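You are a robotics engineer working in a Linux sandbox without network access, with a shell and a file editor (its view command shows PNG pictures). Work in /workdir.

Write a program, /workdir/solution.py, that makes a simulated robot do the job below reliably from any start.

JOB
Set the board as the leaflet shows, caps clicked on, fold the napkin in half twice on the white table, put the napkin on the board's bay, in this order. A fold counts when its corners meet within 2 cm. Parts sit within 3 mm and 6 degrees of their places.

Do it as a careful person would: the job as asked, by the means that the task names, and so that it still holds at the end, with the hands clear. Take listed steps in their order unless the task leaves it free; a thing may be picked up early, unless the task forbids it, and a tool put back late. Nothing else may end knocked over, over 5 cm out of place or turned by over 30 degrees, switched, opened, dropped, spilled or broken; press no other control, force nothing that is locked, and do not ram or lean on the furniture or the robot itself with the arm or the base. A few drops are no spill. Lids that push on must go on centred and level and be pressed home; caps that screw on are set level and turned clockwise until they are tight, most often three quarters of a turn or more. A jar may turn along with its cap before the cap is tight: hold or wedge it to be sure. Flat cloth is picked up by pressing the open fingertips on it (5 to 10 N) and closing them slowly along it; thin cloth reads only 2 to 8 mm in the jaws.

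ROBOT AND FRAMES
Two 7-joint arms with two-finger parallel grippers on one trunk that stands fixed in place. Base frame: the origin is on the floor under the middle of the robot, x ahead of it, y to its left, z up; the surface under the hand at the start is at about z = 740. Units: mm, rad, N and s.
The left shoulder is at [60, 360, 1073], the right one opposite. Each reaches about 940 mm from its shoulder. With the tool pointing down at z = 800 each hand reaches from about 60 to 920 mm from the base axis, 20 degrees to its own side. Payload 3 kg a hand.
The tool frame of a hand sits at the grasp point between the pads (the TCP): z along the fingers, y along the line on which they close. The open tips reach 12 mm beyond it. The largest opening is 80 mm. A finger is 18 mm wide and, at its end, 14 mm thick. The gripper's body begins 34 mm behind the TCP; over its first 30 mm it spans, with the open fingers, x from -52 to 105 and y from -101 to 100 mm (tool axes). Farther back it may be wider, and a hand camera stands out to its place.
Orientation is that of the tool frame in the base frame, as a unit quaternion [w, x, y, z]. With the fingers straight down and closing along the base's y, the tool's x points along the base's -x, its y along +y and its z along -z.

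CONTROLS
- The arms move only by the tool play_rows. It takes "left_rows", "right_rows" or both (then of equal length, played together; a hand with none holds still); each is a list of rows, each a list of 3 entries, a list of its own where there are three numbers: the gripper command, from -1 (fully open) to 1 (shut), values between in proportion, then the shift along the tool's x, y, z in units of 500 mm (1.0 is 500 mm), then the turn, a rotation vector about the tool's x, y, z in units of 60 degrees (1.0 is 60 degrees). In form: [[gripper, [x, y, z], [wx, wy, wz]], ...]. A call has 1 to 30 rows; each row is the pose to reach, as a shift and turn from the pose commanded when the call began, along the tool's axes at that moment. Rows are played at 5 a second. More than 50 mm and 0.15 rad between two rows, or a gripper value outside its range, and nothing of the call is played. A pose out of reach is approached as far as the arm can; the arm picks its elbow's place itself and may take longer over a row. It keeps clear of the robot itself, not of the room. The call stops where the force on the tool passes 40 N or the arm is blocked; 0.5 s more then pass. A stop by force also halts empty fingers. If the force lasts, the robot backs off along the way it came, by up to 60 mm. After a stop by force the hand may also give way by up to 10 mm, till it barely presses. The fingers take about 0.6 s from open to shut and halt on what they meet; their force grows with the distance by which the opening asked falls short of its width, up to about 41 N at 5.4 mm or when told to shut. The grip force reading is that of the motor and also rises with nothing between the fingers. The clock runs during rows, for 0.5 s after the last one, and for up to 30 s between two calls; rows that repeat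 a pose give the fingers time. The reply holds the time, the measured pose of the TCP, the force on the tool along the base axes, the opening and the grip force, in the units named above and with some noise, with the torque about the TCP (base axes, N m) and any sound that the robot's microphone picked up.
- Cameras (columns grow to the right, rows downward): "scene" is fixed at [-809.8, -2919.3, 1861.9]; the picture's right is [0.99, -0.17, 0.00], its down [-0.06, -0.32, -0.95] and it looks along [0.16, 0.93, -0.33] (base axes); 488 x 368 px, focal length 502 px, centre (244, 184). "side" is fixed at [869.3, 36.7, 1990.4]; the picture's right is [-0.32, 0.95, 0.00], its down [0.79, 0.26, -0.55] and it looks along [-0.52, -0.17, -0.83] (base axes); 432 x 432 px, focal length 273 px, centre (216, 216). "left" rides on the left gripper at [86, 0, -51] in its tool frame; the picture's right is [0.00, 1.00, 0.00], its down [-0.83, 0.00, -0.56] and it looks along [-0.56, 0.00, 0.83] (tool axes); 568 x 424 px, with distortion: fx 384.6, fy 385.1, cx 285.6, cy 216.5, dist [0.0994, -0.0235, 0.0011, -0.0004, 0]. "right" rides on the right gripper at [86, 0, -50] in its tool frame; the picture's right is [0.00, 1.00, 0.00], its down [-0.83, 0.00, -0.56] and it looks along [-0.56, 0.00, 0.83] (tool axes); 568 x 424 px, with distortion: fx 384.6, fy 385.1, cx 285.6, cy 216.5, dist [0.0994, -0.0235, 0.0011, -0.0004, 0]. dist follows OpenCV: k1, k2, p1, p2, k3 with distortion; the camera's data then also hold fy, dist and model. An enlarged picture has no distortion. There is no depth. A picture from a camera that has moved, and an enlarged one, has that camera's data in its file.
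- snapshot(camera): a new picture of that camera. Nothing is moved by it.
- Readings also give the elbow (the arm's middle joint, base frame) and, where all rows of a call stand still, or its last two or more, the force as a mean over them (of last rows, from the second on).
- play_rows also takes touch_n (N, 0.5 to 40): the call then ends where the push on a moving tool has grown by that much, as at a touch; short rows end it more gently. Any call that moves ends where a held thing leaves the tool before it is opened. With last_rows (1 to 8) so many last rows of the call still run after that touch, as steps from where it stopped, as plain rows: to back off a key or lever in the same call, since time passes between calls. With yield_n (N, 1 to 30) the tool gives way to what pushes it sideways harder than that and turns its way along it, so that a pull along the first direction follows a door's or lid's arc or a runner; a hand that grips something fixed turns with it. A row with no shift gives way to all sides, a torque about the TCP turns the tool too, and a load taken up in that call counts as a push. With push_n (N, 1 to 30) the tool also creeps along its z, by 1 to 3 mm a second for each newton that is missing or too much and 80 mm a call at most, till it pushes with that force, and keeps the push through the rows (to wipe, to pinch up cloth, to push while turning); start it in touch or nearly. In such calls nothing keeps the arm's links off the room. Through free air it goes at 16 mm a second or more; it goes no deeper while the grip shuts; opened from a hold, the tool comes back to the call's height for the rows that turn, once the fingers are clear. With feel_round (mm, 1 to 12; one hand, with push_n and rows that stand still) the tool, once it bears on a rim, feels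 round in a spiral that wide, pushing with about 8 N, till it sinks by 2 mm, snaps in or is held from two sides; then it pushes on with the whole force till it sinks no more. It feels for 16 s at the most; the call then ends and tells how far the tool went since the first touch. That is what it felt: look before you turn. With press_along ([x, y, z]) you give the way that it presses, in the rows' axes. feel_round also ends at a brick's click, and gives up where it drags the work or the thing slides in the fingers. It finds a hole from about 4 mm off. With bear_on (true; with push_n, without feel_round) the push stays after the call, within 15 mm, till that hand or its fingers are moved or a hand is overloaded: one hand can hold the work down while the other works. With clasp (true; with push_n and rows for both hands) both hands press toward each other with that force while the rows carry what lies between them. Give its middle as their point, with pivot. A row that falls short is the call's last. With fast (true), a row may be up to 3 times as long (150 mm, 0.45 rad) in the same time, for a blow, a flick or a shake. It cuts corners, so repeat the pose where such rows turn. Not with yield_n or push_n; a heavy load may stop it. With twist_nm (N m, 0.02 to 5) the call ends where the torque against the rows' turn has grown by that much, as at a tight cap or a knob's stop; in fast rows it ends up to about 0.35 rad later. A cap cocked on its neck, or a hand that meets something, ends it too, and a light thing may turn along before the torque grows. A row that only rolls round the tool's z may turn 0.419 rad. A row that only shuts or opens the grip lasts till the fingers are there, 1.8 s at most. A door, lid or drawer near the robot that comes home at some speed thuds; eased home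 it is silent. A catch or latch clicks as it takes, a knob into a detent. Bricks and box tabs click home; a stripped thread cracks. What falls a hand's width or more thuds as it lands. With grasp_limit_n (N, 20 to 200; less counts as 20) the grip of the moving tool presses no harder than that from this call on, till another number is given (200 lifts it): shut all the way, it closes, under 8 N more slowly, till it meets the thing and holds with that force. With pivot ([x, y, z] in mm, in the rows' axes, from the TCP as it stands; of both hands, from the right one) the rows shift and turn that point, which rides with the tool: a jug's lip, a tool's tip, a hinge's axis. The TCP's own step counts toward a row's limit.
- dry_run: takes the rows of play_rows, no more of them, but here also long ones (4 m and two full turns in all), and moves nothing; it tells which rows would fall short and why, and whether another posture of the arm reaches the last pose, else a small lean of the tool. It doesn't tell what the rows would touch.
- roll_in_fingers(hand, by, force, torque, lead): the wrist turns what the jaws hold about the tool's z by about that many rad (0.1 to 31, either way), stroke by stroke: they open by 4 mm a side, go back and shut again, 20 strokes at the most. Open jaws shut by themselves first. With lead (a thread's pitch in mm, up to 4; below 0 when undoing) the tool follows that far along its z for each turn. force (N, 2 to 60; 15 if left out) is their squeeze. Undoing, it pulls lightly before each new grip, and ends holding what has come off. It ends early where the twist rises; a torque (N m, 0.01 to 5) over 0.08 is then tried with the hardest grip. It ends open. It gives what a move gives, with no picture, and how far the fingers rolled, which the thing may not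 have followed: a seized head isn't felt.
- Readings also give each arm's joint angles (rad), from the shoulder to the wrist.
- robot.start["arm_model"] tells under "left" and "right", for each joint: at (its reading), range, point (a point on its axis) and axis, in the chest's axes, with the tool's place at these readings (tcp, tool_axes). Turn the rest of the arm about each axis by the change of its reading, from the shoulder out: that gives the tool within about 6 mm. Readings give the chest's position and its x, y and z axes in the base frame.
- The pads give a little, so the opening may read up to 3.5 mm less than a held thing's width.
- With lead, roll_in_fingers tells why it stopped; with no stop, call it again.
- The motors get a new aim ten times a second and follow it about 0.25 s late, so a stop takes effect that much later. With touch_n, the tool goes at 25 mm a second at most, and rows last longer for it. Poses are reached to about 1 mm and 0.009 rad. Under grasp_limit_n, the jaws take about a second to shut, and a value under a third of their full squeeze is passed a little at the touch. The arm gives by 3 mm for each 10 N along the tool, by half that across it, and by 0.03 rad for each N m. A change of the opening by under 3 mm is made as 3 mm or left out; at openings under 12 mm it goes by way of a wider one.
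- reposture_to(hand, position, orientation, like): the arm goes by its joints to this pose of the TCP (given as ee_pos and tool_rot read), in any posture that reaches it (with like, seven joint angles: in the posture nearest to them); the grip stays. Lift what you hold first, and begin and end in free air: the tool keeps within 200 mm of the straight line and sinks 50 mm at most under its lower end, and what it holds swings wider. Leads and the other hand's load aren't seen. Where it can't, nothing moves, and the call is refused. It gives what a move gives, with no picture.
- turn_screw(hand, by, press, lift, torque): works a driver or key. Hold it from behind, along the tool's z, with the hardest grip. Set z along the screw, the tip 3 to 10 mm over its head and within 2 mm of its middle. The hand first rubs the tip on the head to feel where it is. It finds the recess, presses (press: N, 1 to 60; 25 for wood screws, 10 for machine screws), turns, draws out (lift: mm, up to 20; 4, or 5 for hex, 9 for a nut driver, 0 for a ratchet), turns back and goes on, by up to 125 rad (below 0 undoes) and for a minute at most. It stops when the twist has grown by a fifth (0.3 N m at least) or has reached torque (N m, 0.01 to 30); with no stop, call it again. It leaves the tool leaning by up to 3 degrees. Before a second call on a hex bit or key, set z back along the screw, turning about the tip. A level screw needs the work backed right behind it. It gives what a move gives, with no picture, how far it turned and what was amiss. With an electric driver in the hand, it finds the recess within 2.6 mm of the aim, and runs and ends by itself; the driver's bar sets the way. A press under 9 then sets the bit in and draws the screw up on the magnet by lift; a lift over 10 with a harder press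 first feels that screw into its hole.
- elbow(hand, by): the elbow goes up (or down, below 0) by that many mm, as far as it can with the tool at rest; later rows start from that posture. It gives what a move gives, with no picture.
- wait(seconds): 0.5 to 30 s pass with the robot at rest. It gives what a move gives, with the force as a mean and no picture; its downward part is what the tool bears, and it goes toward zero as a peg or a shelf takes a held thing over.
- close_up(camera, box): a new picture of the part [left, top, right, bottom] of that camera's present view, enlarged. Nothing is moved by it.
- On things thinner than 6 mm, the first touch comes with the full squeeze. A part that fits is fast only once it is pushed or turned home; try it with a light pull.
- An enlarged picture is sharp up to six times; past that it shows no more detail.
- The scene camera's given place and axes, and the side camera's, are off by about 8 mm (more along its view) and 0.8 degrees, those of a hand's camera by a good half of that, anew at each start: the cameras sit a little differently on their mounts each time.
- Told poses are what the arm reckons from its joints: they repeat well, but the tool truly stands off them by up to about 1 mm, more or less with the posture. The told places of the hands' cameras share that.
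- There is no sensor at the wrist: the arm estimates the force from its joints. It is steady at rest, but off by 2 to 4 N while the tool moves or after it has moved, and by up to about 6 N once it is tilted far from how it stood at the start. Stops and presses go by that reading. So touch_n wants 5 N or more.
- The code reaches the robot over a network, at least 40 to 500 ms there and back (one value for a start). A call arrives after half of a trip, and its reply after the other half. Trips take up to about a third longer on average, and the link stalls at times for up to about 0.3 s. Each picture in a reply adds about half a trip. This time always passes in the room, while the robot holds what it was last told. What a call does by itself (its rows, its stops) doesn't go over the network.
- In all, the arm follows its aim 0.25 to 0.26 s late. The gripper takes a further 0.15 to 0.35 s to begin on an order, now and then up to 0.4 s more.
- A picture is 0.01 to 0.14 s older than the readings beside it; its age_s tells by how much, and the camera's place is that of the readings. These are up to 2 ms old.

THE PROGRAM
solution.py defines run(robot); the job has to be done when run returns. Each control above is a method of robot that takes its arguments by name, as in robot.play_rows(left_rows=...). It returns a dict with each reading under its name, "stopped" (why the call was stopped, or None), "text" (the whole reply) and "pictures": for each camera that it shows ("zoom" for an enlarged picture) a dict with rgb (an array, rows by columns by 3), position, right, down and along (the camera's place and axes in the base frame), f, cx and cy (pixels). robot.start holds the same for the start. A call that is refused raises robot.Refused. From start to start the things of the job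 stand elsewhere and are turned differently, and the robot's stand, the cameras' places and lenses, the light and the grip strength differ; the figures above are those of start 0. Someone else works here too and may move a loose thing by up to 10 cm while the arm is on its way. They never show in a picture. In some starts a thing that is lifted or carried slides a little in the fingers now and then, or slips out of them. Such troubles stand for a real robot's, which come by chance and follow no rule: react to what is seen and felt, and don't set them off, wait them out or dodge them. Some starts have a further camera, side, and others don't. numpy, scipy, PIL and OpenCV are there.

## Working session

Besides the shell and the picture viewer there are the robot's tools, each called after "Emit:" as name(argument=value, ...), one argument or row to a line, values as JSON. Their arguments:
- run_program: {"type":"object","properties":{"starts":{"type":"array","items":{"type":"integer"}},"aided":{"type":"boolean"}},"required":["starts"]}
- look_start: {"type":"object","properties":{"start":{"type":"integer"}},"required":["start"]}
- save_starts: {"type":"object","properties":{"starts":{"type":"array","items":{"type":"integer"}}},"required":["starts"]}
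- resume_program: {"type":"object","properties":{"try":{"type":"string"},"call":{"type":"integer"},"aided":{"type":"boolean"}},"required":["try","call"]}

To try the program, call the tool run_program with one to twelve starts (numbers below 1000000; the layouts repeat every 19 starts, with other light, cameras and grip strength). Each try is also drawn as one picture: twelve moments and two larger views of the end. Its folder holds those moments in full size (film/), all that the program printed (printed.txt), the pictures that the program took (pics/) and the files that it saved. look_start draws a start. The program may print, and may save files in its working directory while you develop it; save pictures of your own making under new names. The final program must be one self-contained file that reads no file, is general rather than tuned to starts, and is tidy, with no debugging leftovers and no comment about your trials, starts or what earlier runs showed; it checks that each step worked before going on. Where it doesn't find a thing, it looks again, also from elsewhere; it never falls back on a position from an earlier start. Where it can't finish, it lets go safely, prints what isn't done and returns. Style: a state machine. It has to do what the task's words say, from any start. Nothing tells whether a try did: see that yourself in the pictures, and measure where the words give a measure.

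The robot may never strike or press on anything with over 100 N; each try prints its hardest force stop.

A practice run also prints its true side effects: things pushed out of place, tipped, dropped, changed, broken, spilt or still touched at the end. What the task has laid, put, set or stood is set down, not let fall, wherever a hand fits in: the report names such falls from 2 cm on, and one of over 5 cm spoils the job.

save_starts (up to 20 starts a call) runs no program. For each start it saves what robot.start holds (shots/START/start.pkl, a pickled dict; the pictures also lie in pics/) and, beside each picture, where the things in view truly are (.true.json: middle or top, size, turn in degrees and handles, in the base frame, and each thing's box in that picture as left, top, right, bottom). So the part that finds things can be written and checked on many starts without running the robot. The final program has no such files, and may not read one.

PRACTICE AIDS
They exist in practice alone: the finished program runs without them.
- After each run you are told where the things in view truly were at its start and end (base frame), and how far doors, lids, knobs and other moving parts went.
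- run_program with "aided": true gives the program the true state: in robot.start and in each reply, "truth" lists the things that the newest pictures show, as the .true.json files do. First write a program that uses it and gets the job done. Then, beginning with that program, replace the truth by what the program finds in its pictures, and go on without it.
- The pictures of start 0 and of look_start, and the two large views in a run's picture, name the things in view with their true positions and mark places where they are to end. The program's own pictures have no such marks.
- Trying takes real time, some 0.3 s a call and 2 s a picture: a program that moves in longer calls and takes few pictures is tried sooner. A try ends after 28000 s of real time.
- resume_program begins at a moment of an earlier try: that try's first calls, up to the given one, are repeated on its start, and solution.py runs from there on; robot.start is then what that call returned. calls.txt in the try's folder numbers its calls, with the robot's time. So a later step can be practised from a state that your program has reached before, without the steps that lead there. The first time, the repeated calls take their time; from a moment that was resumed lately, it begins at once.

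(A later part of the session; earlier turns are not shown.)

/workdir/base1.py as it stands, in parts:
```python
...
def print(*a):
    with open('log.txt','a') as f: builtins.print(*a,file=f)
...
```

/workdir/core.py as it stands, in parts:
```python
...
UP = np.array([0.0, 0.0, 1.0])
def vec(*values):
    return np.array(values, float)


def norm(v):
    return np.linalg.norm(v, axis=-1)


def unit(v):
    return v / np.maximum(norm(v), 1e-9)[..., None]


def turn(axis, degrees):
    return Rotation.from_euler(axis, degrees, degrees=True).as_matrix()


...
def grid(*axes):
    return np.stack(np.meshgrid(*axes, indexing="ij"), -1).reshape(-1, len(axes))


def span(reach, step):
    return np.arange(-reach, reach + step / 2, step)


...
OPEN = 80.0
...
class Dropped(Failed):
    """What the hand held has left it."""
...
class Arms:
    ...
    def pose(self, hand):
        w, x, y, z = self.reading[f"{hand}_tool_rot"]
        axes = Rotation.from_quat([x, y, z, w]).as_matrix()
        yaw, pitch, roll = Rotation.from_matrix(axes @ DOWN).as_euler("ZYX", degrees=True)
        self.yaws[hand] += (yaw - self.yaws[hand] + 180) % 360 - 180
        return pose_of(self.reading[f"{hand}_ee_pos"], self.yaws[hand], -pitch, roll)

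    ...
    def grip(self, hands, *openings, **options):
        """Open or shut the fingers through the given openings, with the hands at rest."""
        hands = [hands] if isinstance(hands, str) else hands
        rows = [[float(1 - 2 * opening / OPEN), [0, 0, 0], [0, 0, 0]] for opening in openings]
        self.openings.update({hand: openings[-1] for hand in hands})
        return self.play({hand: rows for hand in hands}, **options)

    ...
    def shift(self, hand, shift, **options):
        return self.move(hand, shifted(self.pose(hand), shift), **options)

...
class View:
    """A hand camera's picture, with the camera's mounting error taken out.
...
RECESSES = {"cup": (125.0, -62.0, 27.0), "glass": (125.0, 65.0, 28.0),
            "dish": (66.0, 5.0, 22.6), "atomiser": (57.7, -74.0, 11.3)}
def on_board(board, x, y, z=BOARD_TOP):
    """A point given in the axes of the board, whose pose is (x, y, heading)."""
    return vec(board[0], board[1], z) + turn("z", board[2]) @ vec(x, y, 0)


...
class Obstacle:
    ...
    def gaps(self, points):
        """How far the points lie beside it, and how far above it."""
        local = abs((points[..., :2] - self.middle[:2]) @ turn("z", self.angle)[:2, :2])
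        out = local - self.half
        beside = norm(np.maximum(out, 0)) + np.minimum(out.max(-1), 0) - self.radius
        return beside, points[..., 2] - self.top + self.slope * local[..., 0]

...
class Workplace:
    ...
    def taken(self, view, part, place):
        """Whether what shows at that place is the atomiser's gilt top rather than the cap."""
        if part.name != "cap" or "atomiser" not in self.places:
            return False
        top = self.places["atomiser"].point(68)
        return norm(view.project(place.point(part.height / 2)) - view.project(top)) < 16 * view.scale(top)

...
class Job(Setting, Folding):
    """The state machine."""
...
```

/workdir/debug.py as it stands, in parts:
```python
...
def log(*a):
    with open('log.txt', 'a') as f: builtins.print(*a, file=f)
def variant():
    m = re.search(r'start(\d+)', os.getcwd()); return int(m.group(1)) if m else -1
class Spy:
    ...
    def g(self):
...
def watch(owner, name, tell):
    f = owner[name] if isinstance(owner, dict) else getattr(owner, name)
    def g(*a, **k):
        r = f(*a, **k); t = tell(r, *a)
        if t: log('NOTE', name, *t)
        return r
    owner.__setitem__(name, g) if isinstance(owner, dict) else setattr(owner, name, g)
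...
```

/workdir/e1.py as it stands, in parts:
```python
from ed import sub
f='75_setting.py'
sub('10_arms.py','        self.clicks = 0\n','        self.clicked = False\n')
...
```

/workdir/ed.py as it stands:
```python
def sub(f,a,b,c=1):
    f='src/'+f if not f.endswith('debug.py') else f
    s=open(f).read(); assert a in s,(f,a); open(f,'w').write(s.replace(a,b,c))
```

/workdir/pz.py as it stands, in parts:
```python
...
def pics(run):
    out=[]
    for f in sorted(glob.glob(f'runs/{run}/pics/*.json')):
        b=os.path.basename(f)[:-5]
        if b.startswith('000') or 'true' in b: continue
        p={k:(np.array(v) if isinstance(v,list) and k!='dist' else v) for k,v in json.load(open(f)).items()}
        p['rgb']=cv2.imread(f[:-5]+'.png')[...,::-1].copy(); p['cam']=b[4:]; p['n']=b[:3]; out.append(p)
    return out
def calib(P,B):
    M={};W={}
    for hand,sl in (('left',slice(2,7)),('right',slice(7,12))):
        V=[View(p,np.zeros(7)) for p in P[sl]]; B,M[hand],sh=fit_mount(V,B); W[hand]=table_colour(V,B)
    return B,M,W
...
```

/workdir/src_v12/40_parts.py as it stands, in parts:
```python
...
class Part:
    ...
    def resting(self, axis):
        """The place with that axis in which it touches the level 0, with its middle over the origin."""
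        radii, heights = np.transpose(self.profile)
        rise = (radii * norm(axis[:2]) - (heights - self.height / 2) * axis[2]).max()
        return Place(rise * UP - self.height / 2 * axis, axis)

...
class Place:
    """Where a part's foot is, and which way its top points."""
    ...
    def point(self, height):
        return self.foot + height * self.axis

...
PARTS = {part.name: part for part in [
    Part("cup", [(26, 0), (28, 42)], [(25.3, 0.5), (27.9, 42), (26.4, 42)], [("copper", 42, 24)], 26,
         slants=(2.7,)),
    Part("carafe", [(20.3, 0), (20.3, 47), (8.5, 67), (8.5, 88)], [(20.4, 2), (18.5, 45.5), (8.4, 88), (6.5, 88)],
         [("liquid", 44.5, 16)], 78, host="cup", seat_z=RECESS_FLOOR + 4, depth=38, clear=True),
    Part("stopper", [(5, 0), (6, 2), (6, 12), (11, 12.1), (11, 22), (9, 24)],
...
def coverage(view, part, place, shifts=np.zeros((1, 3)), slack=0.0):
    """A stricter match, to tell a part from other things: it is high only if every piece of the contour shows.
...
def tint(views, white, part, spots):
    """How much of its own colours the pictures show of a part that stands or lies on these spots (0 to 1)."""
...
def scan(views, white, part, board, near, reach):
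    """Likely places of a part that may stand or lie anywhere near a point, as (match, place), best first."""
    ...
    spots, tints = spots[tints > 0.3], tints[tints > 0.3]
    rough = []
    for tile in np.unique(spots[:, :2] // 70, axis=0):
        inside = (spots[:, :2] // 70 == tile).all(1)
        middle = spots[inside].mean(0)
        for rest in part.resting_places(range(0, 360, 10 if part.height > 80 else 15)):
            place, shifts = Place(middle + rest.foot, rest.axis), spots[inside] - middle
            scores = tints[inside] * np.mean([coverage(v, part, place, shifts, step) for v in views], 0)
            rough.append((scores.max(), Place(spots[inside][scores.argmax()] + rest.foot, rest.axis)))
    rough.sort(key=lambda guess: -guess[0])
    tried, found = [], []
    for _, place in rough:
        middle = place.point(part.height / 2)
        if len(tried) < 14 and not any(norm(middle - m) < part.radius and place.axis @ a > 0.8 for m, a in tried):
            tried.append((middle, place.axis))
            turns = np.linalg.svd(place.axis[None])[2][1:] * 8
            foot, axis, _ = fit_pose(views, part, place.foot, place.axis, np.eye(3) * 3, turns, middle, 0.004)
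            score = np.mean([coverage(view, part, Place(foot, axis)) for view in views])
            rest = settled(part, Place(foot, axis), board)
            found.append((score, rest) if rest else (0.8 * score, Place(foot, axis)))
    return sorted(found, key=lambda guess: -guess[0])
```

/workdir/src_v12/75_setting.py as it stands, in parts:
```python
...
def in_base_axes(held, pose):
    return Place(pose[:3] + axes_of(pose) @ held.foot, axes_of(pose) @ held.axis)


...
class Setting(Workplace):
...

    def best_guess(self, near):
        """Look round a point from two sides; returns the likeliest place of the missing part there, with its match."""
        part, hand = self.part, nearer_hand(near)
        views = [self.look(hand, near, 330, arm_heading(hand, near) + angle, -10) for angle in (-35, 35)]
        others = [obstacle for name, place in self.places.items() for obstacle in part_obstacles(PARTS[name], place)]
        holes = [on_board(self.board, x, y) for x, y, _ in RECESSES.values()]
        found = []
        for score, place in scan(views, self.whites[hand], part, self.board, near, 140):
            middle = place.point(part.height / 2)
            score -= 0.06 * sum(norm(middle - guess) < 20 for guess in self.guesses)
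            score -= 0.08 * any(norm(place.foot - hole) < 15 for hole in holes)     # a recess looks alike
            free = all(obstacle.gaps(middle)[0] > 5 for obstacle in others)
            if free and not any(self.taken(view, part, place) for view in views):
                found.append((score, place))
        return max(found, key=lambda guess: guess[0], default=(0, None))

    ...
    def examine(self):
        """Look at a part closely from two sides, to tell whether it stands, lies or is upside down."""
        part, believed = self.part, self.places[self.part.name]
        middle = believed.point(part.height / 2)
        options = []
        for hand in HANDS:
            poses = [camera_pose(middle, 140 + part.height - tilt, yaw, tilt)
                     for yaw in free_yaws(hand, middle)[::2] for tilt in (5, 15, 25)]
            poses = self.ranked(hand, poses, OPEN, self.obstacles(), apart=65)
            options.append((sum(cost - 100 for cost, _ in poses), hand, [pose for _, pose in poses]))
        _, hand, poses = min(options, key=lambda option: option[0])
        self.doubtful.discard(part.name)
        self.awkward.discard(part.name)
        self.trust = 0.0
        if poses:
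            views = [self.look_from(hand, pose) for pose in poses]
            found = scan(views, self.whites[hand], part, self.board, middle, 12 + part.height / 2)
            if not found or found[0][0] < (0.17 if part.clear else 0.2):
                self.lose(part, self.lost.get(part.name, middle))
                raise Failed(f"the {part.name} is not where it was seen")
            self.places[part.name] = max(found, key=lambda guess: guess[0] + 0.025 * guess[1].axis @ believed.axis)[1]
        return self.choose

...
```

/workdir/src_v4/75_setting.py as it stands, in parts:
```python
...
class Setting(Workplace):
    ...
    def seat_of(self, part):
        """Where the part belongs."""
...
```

```bash
cd /workdir; cat ed.py; python - <<'E'
from ed import sub
sub('40_parts.py', '''            rough.append((scores.max(), Place(spots[inside][scores.argmax()] + rest.foot, rest.axis)))
    rough.sort(key=lambda guess: -guess[0])
    tried, found = [], []
    for _, place in rough:
''', '''            rough.append((scores.max(), Place(spots[inside][scores.argmax()] + rest.foot, rest.axis)))
    return refined(views, part, board, rough)


def scan_seat(views, part, board, seat):
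    """The same for a part that has fallen onto its seat, and stands or leans there."""
    step = max(2.5, part.radius / 5)
    shifts = grid(span(3 * step, step), span(3 * step, step), np.arange(0, part.depth + step, step))
    rough = []
    for axis in [UP] + [turn("z", a) @ turn("y", lean) @ UP for a in range(0, 360, 15) for lean in (12, 24, 36, 48)]:
        place = Place(seat + part.resting(axis).foot[2] * UP, axis)
        scores = np.mean([coverage(view, part, place, shifts, step) for view in views], 0)
        rough.append((scores.max(), Place(place.foot + shifts[scores.argmax()], axis)))
    return refined(views, part, board, rough)


def refined(views, part, board, rough):
    """Of rough places with their matches, the best few that differ, fitted closely; best first."""
    tried, found = [], []
    for _, place in sorted(rough, key=lambda guess: -guess[0]):
''')
E
./build.sh final
cat > t52.py <<'E'
from pz import *
import time
np.set_printoptions(precision=2)
run=sys.argv[1]; P=pics(run); B=vec(*map(float,sys.argv[2].split(',')),0)
B,M,W=calib(P,B); print(B)
def seat(part):
    n=part.name
    while PARTS[n].host: n=PARTS[n].host
    return on_board(B,*RECESSES[n][:2],part.seat_z)
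for pair in sys.argv[4:]:
    idx=list(map(int,pair.split(','))); V=[View(P[i],M[P[i]['cam']]) for i in idx]
    for name in sys.argv[3].split(','):
        part=PARTS[name]; t=time.time(); f=scan_seat(V,part,B,seat(part))
        print(idx,name,'%.1fs'%(time.time()-t),*['%.2f %s %s;'%(s,p.point(part.height/2).round(),p.axis) for s,p in f[:2]])
E
python t52.py 055_start1213 465,-160 carafe,glass,dish,atomiser 24,25 26,27 28,29
```

```text
def sub(f,a,b,c=1):
    f='src/'+f if not f.endswith('debug.py') else f
    s=open(f).read(); assert a in s,(f,a); open(f,'w').write(s.replace(a,b,c))
[ 464.62 -159.31    0.04]
[24, 25] carafe 8.2s 0.24 [ 585. -202.  820.] [-0.16  0.71  0.69]; 0.18 [ 578. -216.  838.] [-0.25  0.39  0.88];
[24, 25] glass 5.4s 0.14 [ 573. -133.  807.] [-0.26 -0.67  0.69]; 0.09 [ 547. -108.  811.] [-0.66 -0.19  0.72];
[24, 25] dish 1.8s 0.18 [ 528. -159.  758.] [-0.01  0.35  0.94]; 0.14 [ 534. -154.  774.] [-0.66 -0.29  0.69];
[24, 25] atomiser 7.8s 0.21 [ 518. -228.  792.] [-0.14  0.16  0.98]; 0.21 [ 521. -243.  795.] [-0.04 -0.27  0.96];
[26, 27] carafe 7.1s 0.28 [ 585. -202.  819.] [-0.17  0.71  0.69]; 0.13 [ 589. -229.  803.] [-0.24 -0.11  0.97];
[26, 27] glass 7.5s 0.13 [578. -93. 822.] [-0.18  0.03  0.98]; 0.11 [ 567. -145.  818.] [-0.35 -0.71  0.61];
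[26, 27] dish 1.7s 0.17 [ 525. -149.  765.] [0.32 0.04 0.95]; 0.16 [ 536. -153.  772.] [-0.6   0.44  0.67];
[26, 27] atomiser 8.1s 0.17 [ 520. -218.  793.] [-0.11  0.43  0.9 ]; 0.15 [ 520. -216.  797.] [-0.12  0.42  0.9 ];
[28, 29] carafe 7.6s 0.15 [ 590. -198.  805.] [-0.17  0.76  0.62]; 0.14 [ 581. -236.  826.] [-0.25 -0.73  0.64];
[28, 29] glass 7.0s 0.04 [ 578. -152.  811.] [-0.14 -0.82  0.55]; 0.02 [ 619. -153.  810.] [ 0.17 -0.87  0.47];
[28, 29] dish 2.3s 0.08 [ 530. -171.  765.] [0.17 0.05 0.98]; 0.07 [ 529. -159.  772.] [-0.27  0.73  0.63];
[28, 29] atomiser 8.0s 0.21 [ 521. -237.  800.] [0. 0. 1.]; 0.19 [ 522. -250.  788.] [-0.01 -0.51  0.86];
```

```bash
cd /workdir; python - <<'E'
from ed import sub
sub('40_parts.py', '''def scan_seat(views, part, board, seat):''', '''def scan_seat(views, white, part, board, seat):''')
sub('40_parts.py', '''        rough.append((scores.max(), Place(place.foot + shifts[scores.argmax()], axis)))
    return refined(views, part, board, rough)
''', '''        rough.append((scores.max(), Place(place.foot + shifts[scores.argmax()], axis)))
    return [(score * tint(views, white, part, place.foot[None])[0], place)
            for score, place in refined(views, part, board, rough)]
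''')
sub('75_setting.py', '''    def best_guess(self, near):
''', '''    def on_seat(self, views, hand, near):
        """Guesses for a part that may have fallen onto its seat, if that is near."""
        part, seat = self.part, self.seat_of(self.part).foot
        if norm((near - seat)[:2]) > 60 or (part.host and part.host not in self.home):
            return []
        return scan_seat(views, self.whites[hand], part, self.board, seat)

    def best_guess(self, near):
''')
sub('75_setting.py', '''        found = []
        for score, place in scan(views, self.whites[hand], part, self.board, near, 140):
            middle = place.point(part.height / 2)
            score -= 0.06 * sum(norm(middle - guess) < 20 for guess in self.guesses)
            score -= 0.08 * any(norm(place.foot - hole) < 15 for hole in holes)     # a recess looks alike
            free = all(obstacle.gaps(middle)[0] > 5 for obstacle in others)
            if free and not any(self.taken(view, part, place) for view in views):
                found.append((score, place))
        return max(found, key=lambda guess: guess[0], default=(0, None))
''', '''        found = self.on_seat(views, hand, near)
        for score, place in scan(views, self.whites[hand], part, self.board, near, 140):
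            score -= 0.08 * any(norm(place.foot - hole) < 15 for hole in holes)     # a recess looks alike
            free = all(obstacle.gaps(place.point(part.height / 2))[0] > 5 for obstacle in others)
            if free and not any(self.taken(view, part, place) for view in views):
                found.append((score, place))
        found = [(score - 0.06 * sum(norm(place.point(part.height / 2) - guess) < 20 for guess in self.guesses), place)
                 for score, place in found]
        return max(found, key=lambda guess: guess[0], default=(0, None))
''')
sub('75_setting.py', '''            if not found or found[0][0] < (0.17 if part.clear else 0.2):
''', '''            found += self.on_seat(views, hand, middle)
            if all(score < (0.17 if part.clear else 0.2) for score, _ in found):
''')
E
cat > h_drop.py <<'E'

# drop each part once at the end of its carry, to practise the recovery
watch(globals(), 'scan_seat', lambda r, views, white, part, *a: [part.name] + [x for s, p in sorted(r, key=lambda g: -g[0])[:2] for x in ('%.2f' % s, p.point(part.height / 2), p.axis)])
_carry = Job.carry
def carry(self):
    n = _carry(self); v = variant(); name = self.part.name
    k = list(PARTS).index(name); which = DROPS[v % len(DROPS)]
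    if self.plan.final and name in which and not self.tries['dropped' + name]:
        self.tries['dropped' + name] = 1
        rng = np.random.default_rng(v * 10 + k); hand = self.plan.hand
        back = unit((self.plan.pick[:3] - self.plan.put[:3]) * vec(1, 1, 0)) * which[name]
        self.arms.shift(hand, back); self.arms.grip(hand, *[min(OPEN, self.part.grip_width + 12)] * 2)
        log('NOTE DROP', name, back, in_base_axes(self.held, self.arms.pose(hand)).foot)
        raise Dropped('dropped ' + name)
    return n
carry.__name__ = 'carry'; Job.carry = carry
def look_at_napkin(self): return self.finish
Job.look_at_napkin = look_at_napkin
DROPS = [dict(carafe=0, cap=0), dict(carafe=7, stopper=0, dish=3), dict(carafe=14, glass=0, cap=3), dict(cup=3, stopper=3, atomiser=0),
         dict(stopper=8, glass=8, cap=8), dict(carafe=22, dish=10, atomiser=4)]
E
./build.sh h_drop.py
```

```text
(no output)
```

Emit:
run_program(
  starts=[1200,1201,1202,1203,1210,1205],
  aided=true,
)

```text
start 1200: the program ran to its end; ended at 722 s after 435 calls; force stops 0; side effects: none; picture: runs/056_start1200/film.png
truly, at the start (base frame, mm): small martini glass middle [855.0, 405.0, 796.0], turned -81.0 degrees; copper cup middle [835.0, 103.0, 761.0], turned 161.0 degrees; olive dish middle [632.0, -213.0, 753.0], turned -172.0 degrees; vermouth atomiser middle [541.0, -228.0, 778.0], turned -148.0 degrees; small carafe middle [847.0, -214.0, 784.0], turned 24.0 degrees; carafe stopper middle [716.0, 207.0, 753.0], turned -82.0 degrees; atomiser cap middle [866.0, -131.0, 752.0], turned -118.0 degrees; napkin middle [628.0, 205.0, 740.0], its own corners [[495.0, 341.0, 741.0], [491.0, 81.0, 742.0], [754.0, 74.0, 741.0], [758.0, 334.0, 741.0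]], 100% lying open; white table top [825.0, 510.0, 740.0], turned 90.0 degrees; board's bay top [600.0, -60.0, 753.0], turned -90.0 degrees; blue dust cap middle [562.0, -420.0, 757.0], turned 90.0 degrees; orange dasher middle [614.0, -420.0, 772.0], turned 90.0 degrees; lemon bitters bottle middle [675.0, -395.0, 792.0], turned 12.0 degrees; martini board middle [665.0, -60.0, 751.0], turned -90.0 degrees; red dust cap middle [562.0, -470.0, 757.0], turned 90.0 degrees; green dasher middle [614.0, -470.0, 772.0], turned 90.0 degrees
truly, at the end (base frame, mm): small martini glass middle [791.0, 4.0, 809.0], turned -110.0 degrees; copper cup middle [791.0, -122.0, 774.0], turned 127.0 degrees; olive dish middle [732.0, -55.0, 766.0], turned 152.0 degrees; vermouth atomiser middle [723.0, -134.0, 791.0], turned -115.0 degrees; small carafe middle [790.0, -122.0, 801.0], turned 32.0 degrees; carafe stopper middle [790.0, -122.0, 846.0], turned -117.0 degrees; napkin middle [628.0, 205.0, 740.0], its own corners [[495.0, 341.0, 741.0], [491.0, 81.0, 742.0], [754.0, 74.0, 741.0], [758.0, 334.0, 741.0]], 100% lying open; white table top [825.0, 510.0, 740.0], turned 90.0 degrees; board's bay top [600.0, -60.0, 753.0], turned -90.0 degrees; purple dust cap middle [562.0, -570.0, 757.0], turned 90.0 degrees; orange dust cap middle [562.0, -620.0, 757.0], turned 90.0 degrees; yellow dust cap middle [562.0, -520.0, 757.0], turned 90.0 degrees; red dust cap middle [562.0, -470.0, 757.0], turned 90.0 degrees; red dasher middle [614.0, -570.0, 772.0], turned 90.0 degrees; blue dasher middle [614.0, -620.0, 772.0], turned 90.0 degrees; dasher holder middle [588.0, -545.0, 747.0], turned -90.0 degrees
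carry: dropped carafe
carry: dropped cap
Not done: napkin.

start 1201: the program ran to its end; ended at 847 s after 448 calls; force stops 0; side effects: none; picture: runs/056_start1201/film.png
truly, at the start (base frame, mm): small martini glass middle [794.0, 380.0, 796.0], turned -77.0 degrees; copper cup middle [833.0, 133.0, 761.0], turned 65.0 degrees; olive dish middle [677.0, -333.0, 753.0], turned -16.0 degrees; vermouth atomiser middle [440.0, -305.0, 778.0], turned 8.0 degrees; small carafe middle [494.0, -256.0, 784.0], turned 173.0 degrees; napkin middle [578.0, 155.0, 740.0], its own corners [[445.0, 291.0, 741.0], [441.0, 31.0, 742.0], [704.0, 24.0, 741.0], [708.0, 284.0, 741.0]], 100% lying open; white table top [775.0, 460.0, 740.0], turned 90.0 degrees; board's bay top [550.0, -110.0, 753.0], turned -90.0 degrees; martini board middle [615.0, -110.0, 751.0], turned -90.0 degrees; green t-shirt middle [604.0, 651.0, 753.0], its own corners (two of the hem, then the upper outer ends) [[799.0, 426.0, 742.0], [799.0, 846.0, 741.0], [479.0, 905.0, 752.0], [494.0, 418.0, 776.0]], the middle of its top edge [467.0, 661.0, 743.0], 45% lying open; lemon bitters bottle middle [625.0, -445.0, 792.0], turned 12.0 degrees; orange dasher middle [564.0, -470.0, 772.0], turned 90.0 degrees; blue dust cap middle [512.0, -470.0, 757.0], turned 90.0 degrees; plum bitters bottle middle [707.0, -445.0, 792.0], turned 12.0 degrees
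truly, at the end (base frame, mm): small martini glass middle [740.0, -46.0, 809.0], turned -108.0 degrees; copper cup middle [741.0, -172.0, 774.0], turned 26.0 degrees; olive dish middle [680.0, -106.0, 766.0], turned 33.0 degrees; vermouth atomiser middle [673.0, -184.0, 791.0], turned 22.0 degrees; small carafe middle [741.0, -173.0, 801.0], turned 103.0 degrees; atomiser cap middle [673.0, -184.0, 824.0], turned 163.0 degrees; napkin middle [579.0, 154.0, 740.0], its own corners [[445.0, 291.0, 741.0], [441.0, 31.0, 742.0], [704.0, 23.0, 741.0], [708.0, 284.0, 741.0]], 100% lying open; white table top [775.0, 460.0, 740.0], turned 90.0 degrees; board's bay top [550.0, -110.0, 753.0], turned -90.0 degrees; yellow dust cap middle [512.0, -570.0, 757.0], turned 90.0 degrees; purple dust cap middle [512.0, -620.0, 757.0], turned 90.0 degrees; red dust cap middle [512.0, -520.0, 757.0], turned 90.0 degrees; orange dust cap middle [512.0, -670.0, 757.0], turned 90.0 degrees; purple dasher middle [564.0, -570.0, 772.0], turned 90.0 degrees; red dasher middle [564.0, -620.0, 772.0], turned 90.0 degrees; green dasher middle [564.0, -520.0, 772.0], turned 90.0 degrees
carry: dropped carafe
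carry: dropped stopper
carry: dropped dish
Not done: napkin.

start 1202: the program ran to its end; ended at 1158 s after 551 calls; force stops 0; side effects: none; picture: runs/056_start1202/film.png
truly, at the start (base frame, mm): small martini glass middle [817.0, 171.0, 796.0], turned 115.0 degrees; copper cup middle [769.0, -1.0, 761.0], turned -139.0 degrees; olive dish middle [547.0, -333.0, 753.0], turned -118.0 degrees; vermouth atomiser middle [438.0, -355.0, 778.0], turned -178.0 degrees; small carafe middle [777.0, -99.0, 784.0], turned 155.0 degrees; carafe stopper middle [727.0, 289.0, 752.0], turned 71.0 degrees; atomiser cap middle [782.0, 162.0, 752.0], turned 30.0 degrees; napkin middle [517.0, 113.0, 740.0], its own corners [[362.0, 224.0, 741.0], [402.0, -32.0, 742.0], [662.0, 5.0, 741.0], [622.0, 262.0, 741.0]], 100% lying open; white table top [725.0, 410.0, 740.0], turned 90.0 degrees; board's bay top [500.0, -160.0, 753.0], turned -90.0 degrees; martini board middle [565.0, -160.0, 751.0], turned -90.0 degrees; small holder middle [717.0, 124.0, 746.0], turned -83.0 degrees; lemon bitters bottle middle [575.0, -495.0, 792.0], turned 12.0 degrees; plum bitters bottle middle [657.0, -495.0, 792.0], turned 12.0 degrees
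truly, at the end (base frame, mm): small martini glass middle [690.0, -94.0, 809.0], turned 93.0 degrees; copper cup middle [691.0, -222.0, 774.0], turned -170.0 degrees; olive dish middle [632.0, -155.0, 766.0], turned -142.0 degrees; vermouth atomiser middle [624.0, -233.0, 791.0], turned -131.0 degrees; small carafe middle [690.0, -222.0, 801.0], turned 136.0 degrees; atomiser cap middle [624.0, -233.0, 824.0], turned 129.0 degrees; napkin middle [517.0, 113.0, 740.0], its own corners [[362.0, 224.0, 741.0], [402.0, -32.0, 742.0], [662.0, 5.0, 741.0], [622.0, 262.0, 741.0]], 100% lying open; white table top [725.0, 410.0, 740.0], turned 90.0 degrees; board's bay top [500.0, -160.0, 753.0], turned -90.0 degrees; red dust cap middle [462.0, -570.0, 757.0], turned 90.0 degrees; yellow dust cap middle [462.0, -620.0, 757.0], turned 90.0 degrees; green dasher middle [514.0, -570.0, 772.0], turned 90.0 degrees; blue dust cap middle [462.0, -520.0, 757.0], turned 90.0 degrees; purple dasher middle [514.0, -620.0, 772.0], turned 90.0 degrees; orange dasher middle [514.0, -520.0, 772.0], turned 90.0 degrees; purple dust cap middle [462.0, -670.0, 757.0], turned 90.0 degrees
carry: dropped carafe
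carry: dropped glass
carry: it slipped out of the fingers
carry: dropped cap
Not done: napkin.

start 1203: the program ran to its end; ended at 836 s after 476 calls; force stops 0; side effects: none; picture: runs/056_start1203/film.png
truly, at the start (base frame, mm): small martini glass middle [814.0, 234.0, 796.0], turned 113.0 degrees; copper cup middle [731.0, -46.0, 761.0], turned 79.0 degrees; olive dish middle [473.0, -387.0, 753.0], turned 62.0 degrees; vermouth atomiser middle [561.0, -405.0, 778.0], turned 94.0 degrees; small carafe middle [714.0, -374.0, 784.0], turned -126.0 degrees; carafe stopper middle [737.0, 184.0, 752.0], turned 158.0 degrees; atomiser cap middle [798.0, 13.0, 752.0], turned -44.0 degrees; napkin middle [521.0, 96.0, 740.0], its own corners [[396.0, 239.0, 741.0], [377.0, -20.0, 742.0], [639.0, -42.0, 741.0], [658.0, 217.0, 741.0]], 100% lying open; white table top [725.0, 360.0, 740.0], turned 90.0 degrees; board's bay top [500.0, -210.0, 753.0], turned -90.0 degrees; martini board middle [565.0, -210.0, 751.0], turned -90.0 degrees; small holder middle [710.0, 54.0, 746.0], turned -90.0 degrees; lemon bitters bottle middle [575.0, -545.0, 792.0], turned 12.0 degrees; plum bitters bottle middle [657.0, -545.0, 792.0], turned 12.0 degrees; orange bitters bottle middle [740.0, -545.0, 792.0], turned 0.0 degrees
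truly, at the end (base frame, mm): small martini glass middle [690.0, -145.0, 809.0], turned 84.0 degrees; copper cup middle [690.0, -271.0, 774.0], turned 5.0 degrees; olive dish middle [631.0, -205.0, 766.0], turned 71.0 degrees; vermouth atomiser middle [624.0, -284.0, 791.0], turned 65.0 degrees; small carafe middle [690.0, -273.0, 801.0], turned -116.0 degrees; carafe stopper middle [690.0, -273.0, 846.0], turned 83.0 degrees; atomiser cap middle [624.0, -284.0, 823.0], turned -63.0 degrees; napkin middle [521.0, 96.0, 740.0], its own corners [[396.0, 239.0, 741.0], [377.0, -20.0, 742.0], [639.0, -42.0, 741.0], [658.0, 217.0, 741.0]], 100% lying open; white table top [725.0, 360.0, 740.0], turned 90.0 degrees; board's bay top [500.0, -210.0, 753.0], turned -90.0 degrees; blue dust cap middle [462.0, -570.0, 757.0], turned 90.0 degrees; red dust cap middle [462.0, -620.0, 757.0], turned 90.0 degrees; orange dasher middle [514.0, -570.0, 772.0], turned 90.0 degrees; green dasher middle [514.0, -620.0, 772.0], turned 90.0 degrees; yellow dust cap middle [462.0, -670.0, 757.0], turned 90.0 degrees; purple dasher middle [514.0, -670.0, 772.0], turned 90.0 degrees
carry: dropped cup
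carry: it slipped out of the fingers
carry: dropped stopper
carry: dropped atomiser
set_down: the atomiser does not go into its place
Not done: napkin.

start 1210: the program ran to its end; ended at 1661 s after 841 calls; force stops 0; side effects: none; picture: runs/056_start1210/film.png
truly, at the start (base frame, mm): small martini glass middle [751.0, 230.0, 796.0], turned 16.0 degrees; copper cup middle [781.0, -97.0, 761.0], turned -85.0 degrees; olive dish middle [721.0, -369.0, 753.0], turned -98.0 degrees; vermouth atomiser middle [473.0, -394.0, 778.0], turned 84.0 degrees; small carafe middle [647.0, -380.0, 784.0], turned 137.0 degrees; carafe stopper middle [798.0, 10.0, 752.0], turned -53.0 degrees; atomiser cap middle [597.0, 19.0, 753.0], turned 128.0 degrees; napkin middle [528.0, 55.0, 740.0], its own corners [[395.0, 191.0, 741.0], [391.0, -69.0, 742.0], [654.0, -76.0, 741.0], [658.0, 184.0, 741.0]], 100% lying open; white table top [725.0, 360.0, 740.0], turned 90.0 degrees; board's bay top [500.0, -210.0, 753.0], turned -90.0 degrees; martini board middle [565.0, -210.0, 751.0], turned -90.0 degrees; lemon bitters bottle middle [575.0, -545.0, 792.0], turned 12.0 degrees; plum bitters bottle middle [657.0, -545.0, 792.0], turned 12.0 degrees; orange bitters bottle middle [740.0, -545.0, 792.0], turned 0.0 degrees; small holder middle [710.0, 54.0, 746.0], turned -90.0 degrees; leaflet middle [933.0, -162.0, 873.0], turned -88.0 degrees
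truly, at the end (base frame, mm): small martini glass middle [689.0, -145.0, 809.0], turned -86.0 degrees; copper cup middle [691.0, -272.0, 774.0], turned -97.0 degrees; olive dish middle [632.0, -205.0, 766.0], turned -72.0 degrees; vermouth atomiser middle [624.0, -283.0, 791.0], turned 62.0 degrees; small carafe middle [690.0, -274.0, 801.0], turned 146.0 degrees; carafe stopper middle [690.0, -274.0, 846.0], turned 117.0 degrees; atomiser cap middle [572.0, -286.0, 763.0], turned 89.0 degrees; napkin middle [528.0, 55.0, 740.0], its own corners [[395.0, 191.0, 741.0], [391.0, -69.0, 742.0], [654.0, -76.0, 741.0], [658.0, 184.0, 741.0]], 100% lying open; white table top [725.0, 360.0, 740.0], turned 90.0 degrees; board's bay top [500.0, -210.0, 753.0], turned -90.0 degrees; blue dust cap middle [462.0, -570.0, 757.0], turned 90.0 degrees; red dust cap middle [462.0, -620.0, 757.0], turned 90.0 degrees; orange dasher middle [514.0, -570.0, 772.0], turned 90.0 degrees; green dasher middle [514.0, -620.0, 772.0], turned 90.0 degrees; yellow dust cap middle [462.0, -670.0, 757.0], turned 90.0 degrees; lemon bitters bottle middle [575.0, -545.0, 792.0], turned 12.0 degrees
carry: dropped stopper
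set_down: the stopper does not go into its place
set_down: the stopper does not go into its place
set_down: the stopper does not go into its place
carry: it slipped out of the fingers
carry: dropped glass
carry: dropped cap
fetch: the cap is not between the fingers
fetch: the cap is not between the fingers
fetch: the cap is not between the fingers
fetch: the cap is not between the fingers
search: the cap is nowhere to be seen
fetch: the cap is not between the fingers
fetch: the cap is not between the fingers
Not done: cap, napkin.

start 1205: the program ran to its end; ended at 939 s after 511 calls; force stops 0; side effects: none; picture: runs/056_start1205/film.png
truly, at the start (base frame, mm): small martini glass middle [673.0, 282.0, 796.0], turned 179.0 degrees; copper cup middle [767.0, 4.0, 761.0], turned 90.0 degrees; olive dish middle [890.0, -330.0, 753.0], turned -113.0 degrees; vermouth atomiser middle [630.0, -324.0, 778.0], turned 69.0 degrees; small carafe middle [568.0, -312.0, 784.0], turned 20.0 degrees; carafe stopper middle [671.0, 9.0, 753.0], turned -179.0 degrees; atomiser cap middle [844.0, 197.0, 752.0], turned -22.0 degrees; napkin middle [578.0, 105.0, 740.0], its own corners [[445.0, 241.0, 741.0], [441.0, -19.0, 742.0], [704.0, -26.0, 741.0], [708.0, 234.0, 741.0]], 100% lying open; white table top [775.0, 410.0, 740.0], turned 90.0 degrees; board's bay top [550.0, -160.0, 753.0], turned -90.0 degrees; small holder middle [760.0, 104.0, 746.0], turned -90.0 degrees; lemon bitters bottle middle [625.0, -495.0, 792.0], turned 12.0 degrees; martini board middle [615.0, -160.0, 751.0], turned -90.0 degrees; plum bitters bottle middle [707.0, -495.0, 792.0], turned 12.0 degrees; orange dasher middle [564.0, -520.0, 772.0], turned 90.0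 degrees; orange bitters bottle middle [790.0, -495.0, 792.0], turned 0.0 degrees
truly, at the end (base frame, mm): small martini glass middle [740.0, -95.0, 809.0], turned 153.0 degrees; copper cup middle [740.0, -221.0, 774.0], turned 145.0 degrees; olive dish middle [676.0, -154.0, 773.0], turned -161.0 degrees; vermouth atomiser middle [630.0, -324.0, 778.0], turned 69.0 degrees; small carafe middle [741.0, -221.0, 801.0], turned 26.0 degrees; napkin middle [578.0, 105.0, 740.0], its own corners [[445.0, 241.0, 741.0], [441.0, -19.0, 742.0], [704.0, -26.0, 741.0], [708.0, 234.0, 741.0]], 100% lying open; white table top [775.0, 410.0, 740.0], turned 90.0 degrees; board's bay top [550.0, -160.0, 753.0], turned -90.0 degrees; red dust cap middle [512.0, -570.0, 757.0], turned 90.0 degrees; yellow dust cap middle [512.0, -620.0, 757.0], turned 90.0 degrees; blue dust cap middle [512.0, -520.0, 757.0], turned 90.0 degrees; purple dust cap middle [512.0, -670.0, 757.0], turned 90.0 degrees; green dasher middle [564.0, -570.0, 772.0], turned 90.0 degrees; purple dasher middle [564.0, -620.0, 772.0], turned 90.0 degrees; orange dasher middle [564.0, -520.0, 772.0], turned 90.0 degrees; dasher holder middle [538.0, -645.0, 747.0], turned -90.0 degrees
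carry: dropped carafe
carry: dropped dish
grasp: the dish is not under the fingers
grasp: the dish is not under the fingers
search: the dish is nowhere to be seen
grasp: the dish is not under the fingers
grasp: the dish is not under the fingers
search: the dish is nowhere to be seen
grasp: the dish is not under the fingers
grasp: the dish is not under the fingers
Not done: dish, atomiser, cap, napkin.
```

```bash
cd /workdir
for s in 1205; do grep -E "^(NOTE|FAIL|STATE (search|examine))|SHOT" runs/056_start$s/log.txt | awk '/DROP dish/{p=1} p' | cut -c1-200 | head -45; done
```

```text
NOTE DROP dish [-10.    0.4   0. ] [ 671.3 -155.7  789.3]
STATE search dish t=477 real=737
  SHOT 54 right search [676.0, -154.0, 773.0] tilt 24
  SHOT 55 right search [676.0, -154.0, 773.0] tilt 24
NOTE scan_seat dish 0.30 [ 677.6 -154.5  772.8] [0.5 0.  0.9] 0.27 [ 676.5 -155.6  775.3] [0.5 0.1 0.9]
NOTE scan dish 0.26 [ 680.9 -154.   774.1] [-0.1  0.1 -1. ] 0.24 [ 677.3 -156.1  768.6] [-0.  -0.1  1. ] 0.20 [ 674.9 -154.6  780.2] [ 1.  0. -0.]
STATE examine dish t=484 real=753
  SHOT 56 right examine [676.0, -154.0, 773.0] tilt 24
  SHOT 57 right examine [676.0, -154.0, 773.0] tilt 24
NOTE scan dish 0.24 [ 680.5 -154.   772.6] [-0.2  0.  -1. ] 0.18 [ 674.9 -153.2  780. ] [-0.2  0.9  0.4] 0.18 [ 672.8 -149.3  778.3] [ 0.9 -0.5 -0. ]
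NOTE scan_seat dish 0.28 [ 678.7 -155.   771.5] [ 0.5 -0.   0.9] 0.27 [ 678.6 -155.1  771.6] [ 0.5 -0.   0.9]
NOTE dish right [ 683.5 -155.2  780.9   -1.5   10. ] [ 680.  -154.6  788.2   18.3   29.7] False 34
  SHOT 58 right choose [676.0, -154.0, 773.0] tilt 24
NOTE refresh dish True [ 673.3 -155.2  759.5] 0.29
  SHOT 59 right grasp [676.0, -154.0, 773.0] tilt 24
NOTE refresh dish False [ 673.3 -155.2  759.5] 0.17
FAIL grasp Failed('the dish is not under the fingers') 
STATE search dish t=519 real=804
  SHOT 60 right search [676.0, -154.0, 773.0] tilt 24
  SHOT 61 right search [676.0, -154.0, 773.0] tilt 24
NOTE scan_seat dish 0.29 [ 677.8 -154.3  772.1] [0.5 0.  0.9] 0.24 [ 681.2 -151.9  768.7] [-0.3 -0.5  0.8]
NOTE scan dish 0.26 [ 680.8 -153.8  773.9] [-0.1  0.1 -1. ] 0.25 [ 675.6 -154.7  775. ] [0. 0. 1.] 0.24 [ 675.7 -154.8  784.6] [1.  0.  0.1]
STATE examine dish t=527 real=820
  SHOT 62 right examine [676.0, -154.0, 773.0] tilt 24
  SHOT 63 right examine [676.0, -154.0, 773.0] tilt 24
NOTE scan dish 0.21 [ 680.1 -152.5  773.3] [-0.3  0.1 -1. ] 0.16 [ 675.6 -154.6  779.1] [ 0.2 -0.9  0.3] 0.16 [ 676.4 -155.1  770.9] [ 0.2 -0.1  1. ]
NOTE scan_seat dish 0.26 [ 677.8 -153.9  772.7] [0.5 0.  0.9] 0.19 [ 680.8 -151.2  769.7] [-0.5 -0.3  0.8]
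NOTE dish right [ 682.6 -153.7  782.     2.3    5. ] [ 677.8 -153.9  785.5   18.5   32.4] False 27
  SHOT 64 right choose [676.0, -154.0, 773.0] tilt 24
NOTE refresh dish True [ 672.  -155.1  760.7] 0.33
  SHOT 65 right grasp [676.0, -154.0, 773.0] tilt 24
NOTE refresh dish False [ 672.  -155.1  760.7] 0.23
FAIL grasp Failed('the dish is not under the fingers') 
STATE search dish t=564 real=872
  SHOT 66 right search [676.0, -154.0, 773.0] tilt 24
  SHOT 67 right search [676.0, -154.0, 773.0] tilt 24
NOTE scan_seat dish 0.29 [ 677.3 -154.4  773.2] [0.5 0.  0.9] 0.27 [ 676.4 -155.3  775. ] [0.5 0.1 0.9]
NOTE scan dish 0.26 [ 681.3 -153.3  772.7] [-0.3  0.1 -1. ] 0.24 [ 675.4 -154.5  784.6] [1.  0.  0.1] 0.23 [ 677.2 -155.7  768.5] [-0.  -0.1  1. ]
  SHOT 68 right search [676.0, -154.0, 773.0] tilt 24
  SHOT 69 right search [676.0, -154.0, 773.0] tilt 24
NOTE scan dish 0.29 [ 680.  -154.5  775.6] [-0.2  0.  -1. ] 0.27 [ 681.1 -155.2  769.8] [-0.2  0.1  1. ] 0.16 [ 680.8 -147.1  770.9] [ 0.1  0.  -1. ]
  SHOT 70 right search [676.0, -154.0, 773.0] tilt 24
  SHOT 71 right search [676.0, -154.0, 773.0] tilt 24
NOTE scan dish 0.26 [ 677.5 -155.7  775.8] [-0.3 -0.1 -0.9] 0.21 [ 672.3 -157.5  783.1] [-0.7  0.7  0.3] 0.21 [ 674.  -154.8  783.7] [-1.   0.1  0.3]
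  SHOT 72 right search [676.0, -154.0, 773.0] tilt 24
```

```bash
cd /workdir; grep -E "^(NOTE|FAIL|STATE (search|examine|fetch))|SHOT.*(fetch|examine)" runs/056_start1210/log.txt | awk '/DROP cap/{p=1} p' | cut -c1-190 | head -24; awk '/DROP cap/{p=1} p' runs/056_start1210/log.txt | grep -A9 "STATE fetch" | head -24 | cut -c1-200; echo; grep -E "^(NOTE|FAIL|STATE (search|examine|fetch))|SHOT.*(align|examine)" runs/056_start1210/log.txt | awk '/DROP stopper/{p=1} /DROP glass/{p=0} p' | cut -c1-170 | head -60
```

```text
NOTE DROP cap [-0.7  8.  -0. ] [ 623.9 -275.   857.4]
STATE search cap t=1169 real=1785
NOTE scan_seat cap 0.15 [ 616.9 -278.6  825.7] [-0.5  0.3  0.8] 0.14 [ 619.5 -281.8  819.4] [-0.1 -0.2  1. ]
NOTE scan cap 0.32 [ 571.4 -285.2  763.4] [1.  0.1 0. ] 0.31 [ 571.4 -285.2  763.4] [1.  0.1 0. ] 0.30 [ 571.5 -285.   763.4] [-1.  -0.1  0. ]
STATE examine cap t=1178 real=1805
  SHOT 138 right examine [572.0, -286.0, 763.0] tilt 88
  SHOT 139 right examine [572.0, -286.0, 763.0] tilt 88
NOTE scan cap 0.39 [ 571.7 -285.1  763.4] [-1.  -0.1  0. ] 0.38 [ 571.3 -285.2  763.4] [1.  0.1 0. ] 0.28 [ 572.4 -285.7  763.4] [1.  0.2 0. ]
NOTE scan_seat cap 0.09 [ 627.3 -276.2  824.8] [0.6 0.6 0.6] 0.09 [ 616.1 -272.3  822.9] [-0.   0.3  1. ]
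STATE search cap t=1217 real=1855
NOTE scan cap 0.31 [ 571.8 -285.2  763.4] [-1.  -0.1  0. ] 0.28 [ 571.4 -285.1  763.4] [1.  0.1 0. ] 0.28 [ 571.3 -285.   763.4] [1.  0.1 0. ]
STATE examine cap t=1227 real=1872
  SHOT 142 right examine [572.0, -286.0, 763.0] tilt 88
  SHOT 143 right examine [572.0, -286.0, 763.0] tilt 88
NOTE scan cap 0.36 [ 571.5 -285.2  763.4] [-1.  -0.1  0. ] 0.35 [ 571.6 -285.1  763.4] [-1. -0.  0.] 0.33 [ 571.1 -285.4  763.4] [1. 0. 0.]
NOTE scan_seat cap 0.10 [ 619.2 -283.   825.6] [0.1 0.1 1. ] 0.10 [ 620.  -289.4  824.6] [-0.3 -0.7  0.6]
STATE search cap t=1264 real=1919
NOTE scan_seat cap 0.17 [ 621.1 -283.9  815.1] [-0.1 -0.2  1. ] 0.14 [ 615.5 -279.   825.8] [-0.7  0.2  0.7]
NOTE scan cap 0.29 [ 571.7 -285.   763.4] [-1.  -0.1  0. ] 0.28 [ 571.3 -285.   763.4] [1.  0.1 0. ] 0.25 [ 571.7 -285.3  763.4] [-1.  -0.2  0. ]
NOTE scan cap 0.41 [ 571.5 -285.2  763.4] [-1.  -0.1  0. ] 0.40 [ 571.4 -285.3  763.4] [1.  0.1 0. ] 0.40 [ 571.4 -285.5  763.4] [-1. -0.  0.]
STATE examine cap t=1299 real=1969
  SHOT 148 right examine [572.0, -286.0, 763.0] tilt 88
  SHOT 149 right examine [572.0, -286.0, 763.0] tilt 88
NOTE scan cap 0.38 [ 571.7 -285.2  763.4] [-1.  -0.1  0. ] 0.37 [ 571.2 -285.3  763.4] [1.  0.1 0. ] 0.36 [ 572.  -285.3  763.4] [-1.  -0.1  0. ]

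NOTE DROP stopper [ 2.9  7.5 -0. ] [ 693.1 -263.   872.9]
STATE search stopper t=255 real=366
NOTE scan_seat stopper 0.01 [ 689.8 -275.5  840.4] [-0.3  0.3  0.9] 0.01 [ 687.4 -264.4  842.3] [0.9 0.  0.4]
NOTE scan stopper 0.24 [ 703.8 -156.7  772.5] [-0.9 -0.5  0. ] 0.19 [ 717.  -150.7  771.3] [0.9 0.1 0.4] 0.18 [ 701.3 -155.5  775.5] [-0.2 -0.1 -1. ]
STATE examine stopper t=264 real=389
  SHOT 33 right examine [705.0, -155.0, 764.0] tilt 90
  SHOT 34 right examine [705.0, -155.0, 764.0] tilt 90
NOTE scan stopper 0.21 [ 705.8 -154.5  764.3] [-0.9 -0.4 -0. ] 0.17 [ 702.4 -155.4  773.5] [-0. -0. -1.] 0.15 [ 705.7 -156.6  771.3] [-0.7 -0.6  0.4]
NOTE stopper right [ 698.4 -157.6  776.    22.6    0. ] [ 699.2 -158.8  784.3   32.7   -0.8] False 102
NOTE refresh stopper True [ 716.7 -149.9  764.4] 0.37
NOTE refresh stopper True [ 716.6 -149.9  764.5] 0.39
  SHOT 37 right align [706.0, -155.0, 803.0] tilt 89
NOTE measure_hold stopper shift [-0.6  0.4 -3. ] swing [ 0.  -0.  -0.7] board [ 565.2 -209.2    0.1]
STATE examine stopper t=323 real=471
  SHOT 38 right examine [706.0, -149.0, 763.0] tilt 71
  SHOT 39 right examine [706.0, -149.0, 763.0] tilt 71
NOTE scan stopper 0.21 [ 705.8 -148.   763.5] [-0.8 -0.5  0.3] 0.14 [ 713.7 -152.8  771.3] [ 0.9 -0.1  0.4] 0.14 [ 727.6 -137.9  771.3] [0.9 0.  0.4]
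NOTE stopper right [ 699.4 -152.1  778.4   32.5   20. ] [ 705.2 -136.5  785.5   93.2  -51.1] False 49
NOTE refresh stopper True [ 715.4 -141.9  759.6] 0.36
NOTE refresh stopper True [ 715.1 -142.   759.6] 0.42
  SHOT 42 right align [706.0, -148.0, 800.0] tilt 0
NOTE measure_hold stopper shift [ 0.1 -0.4  0.1] swing [-0.  0. -0.] board [ 565.2 -209.2    0.1]
NOTE refresh stopper True [ 706.3 -147.4  761.5] 0.44
NOTE stopper right [ 706.3 -147.4  781.5   18.2    0. ] [ 690.5 -270.5  854.     8.1    0. ] True 7
NOTE refresh stopper True [ 701.4 -148.5  761.5] 0.34
NOTE refresh stopper True [ 700.  -148.9  761.5] 0.30
  SHOT 46 right align [696.0, -270.0, 877.0] tilt 0
NOTE refresh carafe True [ 690.6 -270.5  757. ] 0.44
NOTE measure_hold stopper shift [-3.   0.8  5.3] swing [ 0.3 -0.1  0. ] board [ 565.2 -209.3    0.1]
NOTE has_sunk stopper False [ 0.5  0.3 13.6]
  SHOT 48 right align [693.0, -271.0, 882.0] tilt 0
NOTE refresh carafe True [ 690.4 -270.5  757. ] 0.45
NOTE measure_hold stopper shift [-2.9  0.8  5.4] swing [ 0.2 -0.   0. ] board [ 564.9 -209.3    0.1]
NOTE has_sunk stopper False [ 0.3  0.4 13.4]
  SHOT 50 right align [693.0, -271.0, 882.0] tilt 0
NOTE refresh carafe True [ 691.4 -270.3  757. ] 0.46
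NOTE measure_hold stopper shift [-3.4  0.7  5.6] swing [-0.2 -0.1 -0. ] board [ 565.3 -209.     0.1]
NOTE has_sunk stopper False [-1.1  0.2  3.8]
  SHOT 52 right align [692.0, -270.0, 882.0] tilt 1
NOTE refresh carafe True [ 691.9 -270.2  757. ] 0.47
NOTE measure_hold stopper shift [-3.   0.7  5.4] swing [-0.3 -0.1  0. ] board [ 565.2 -209.2    0.1]
NOTE has_sunk stopper False [ 2.2  0.3 13.5]
  SHOT 54 right align [696.0, -270.0, 882.0] tilt 0
NOTE refresh carafe True [ 691.9 -270.3  757. ] 0.46
NOTE measure_hold stopper shift [-2.8  0.7  5.3] swing [-0.5 -0.1  0. ] board [ 565.1 -209.2    0.1]
NOTE has_sunk stopper False [ 1.   1.5 13.5]
  SHOT 56 right align [694.0, -269.0, 882.0] tilt 0
NOTE refresh carafe True [ 691.9 -270.2  757. ] 0.46
NOTE measure_hold stopper shift [-2.6  0.9  5.7] swing [-0.6 -0.1  0. ] board [ 565.2 -209.2    0.1]
NOTE has_sunk stopper False [ 0.7 -1.4 13.2]
FAIL set_down Failed('the stopper does not go into its place') 
  SHOT 58 right align [702.0, -148.0, 798.0] tilt 0
NOTE measure_hold stopper shift [-2.3  0.8  5.4] swing [-1.4  0.1  0. ] board [ 565.2 -209.2    0.1]
NOTE refresh stopper True [ 698.7 -149.9  761.5] 0.34
NOTE stopper right [ 698.7 -149.9  781.5   28.2    0. ] [ 691.9 -270.2  854.     8.1    0. ] True 8
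NOTE refresh stopper True [ 699.6 -150.2  761.5] 0.31
NOTE refresh stopper True [ 696.6 -150.8  761.5] 0.23
  SHOT 62 right align [699.0, -269.0, 878.0] tilt 0
NOTE refresh carafe True [ 692. -270.  757.] 0.46
NOTE measure_hold stopper shift [-0.1  0.2  2.9] swing [ 0. -0.  0.] board [ 565.2 -209.1    0.1]
```

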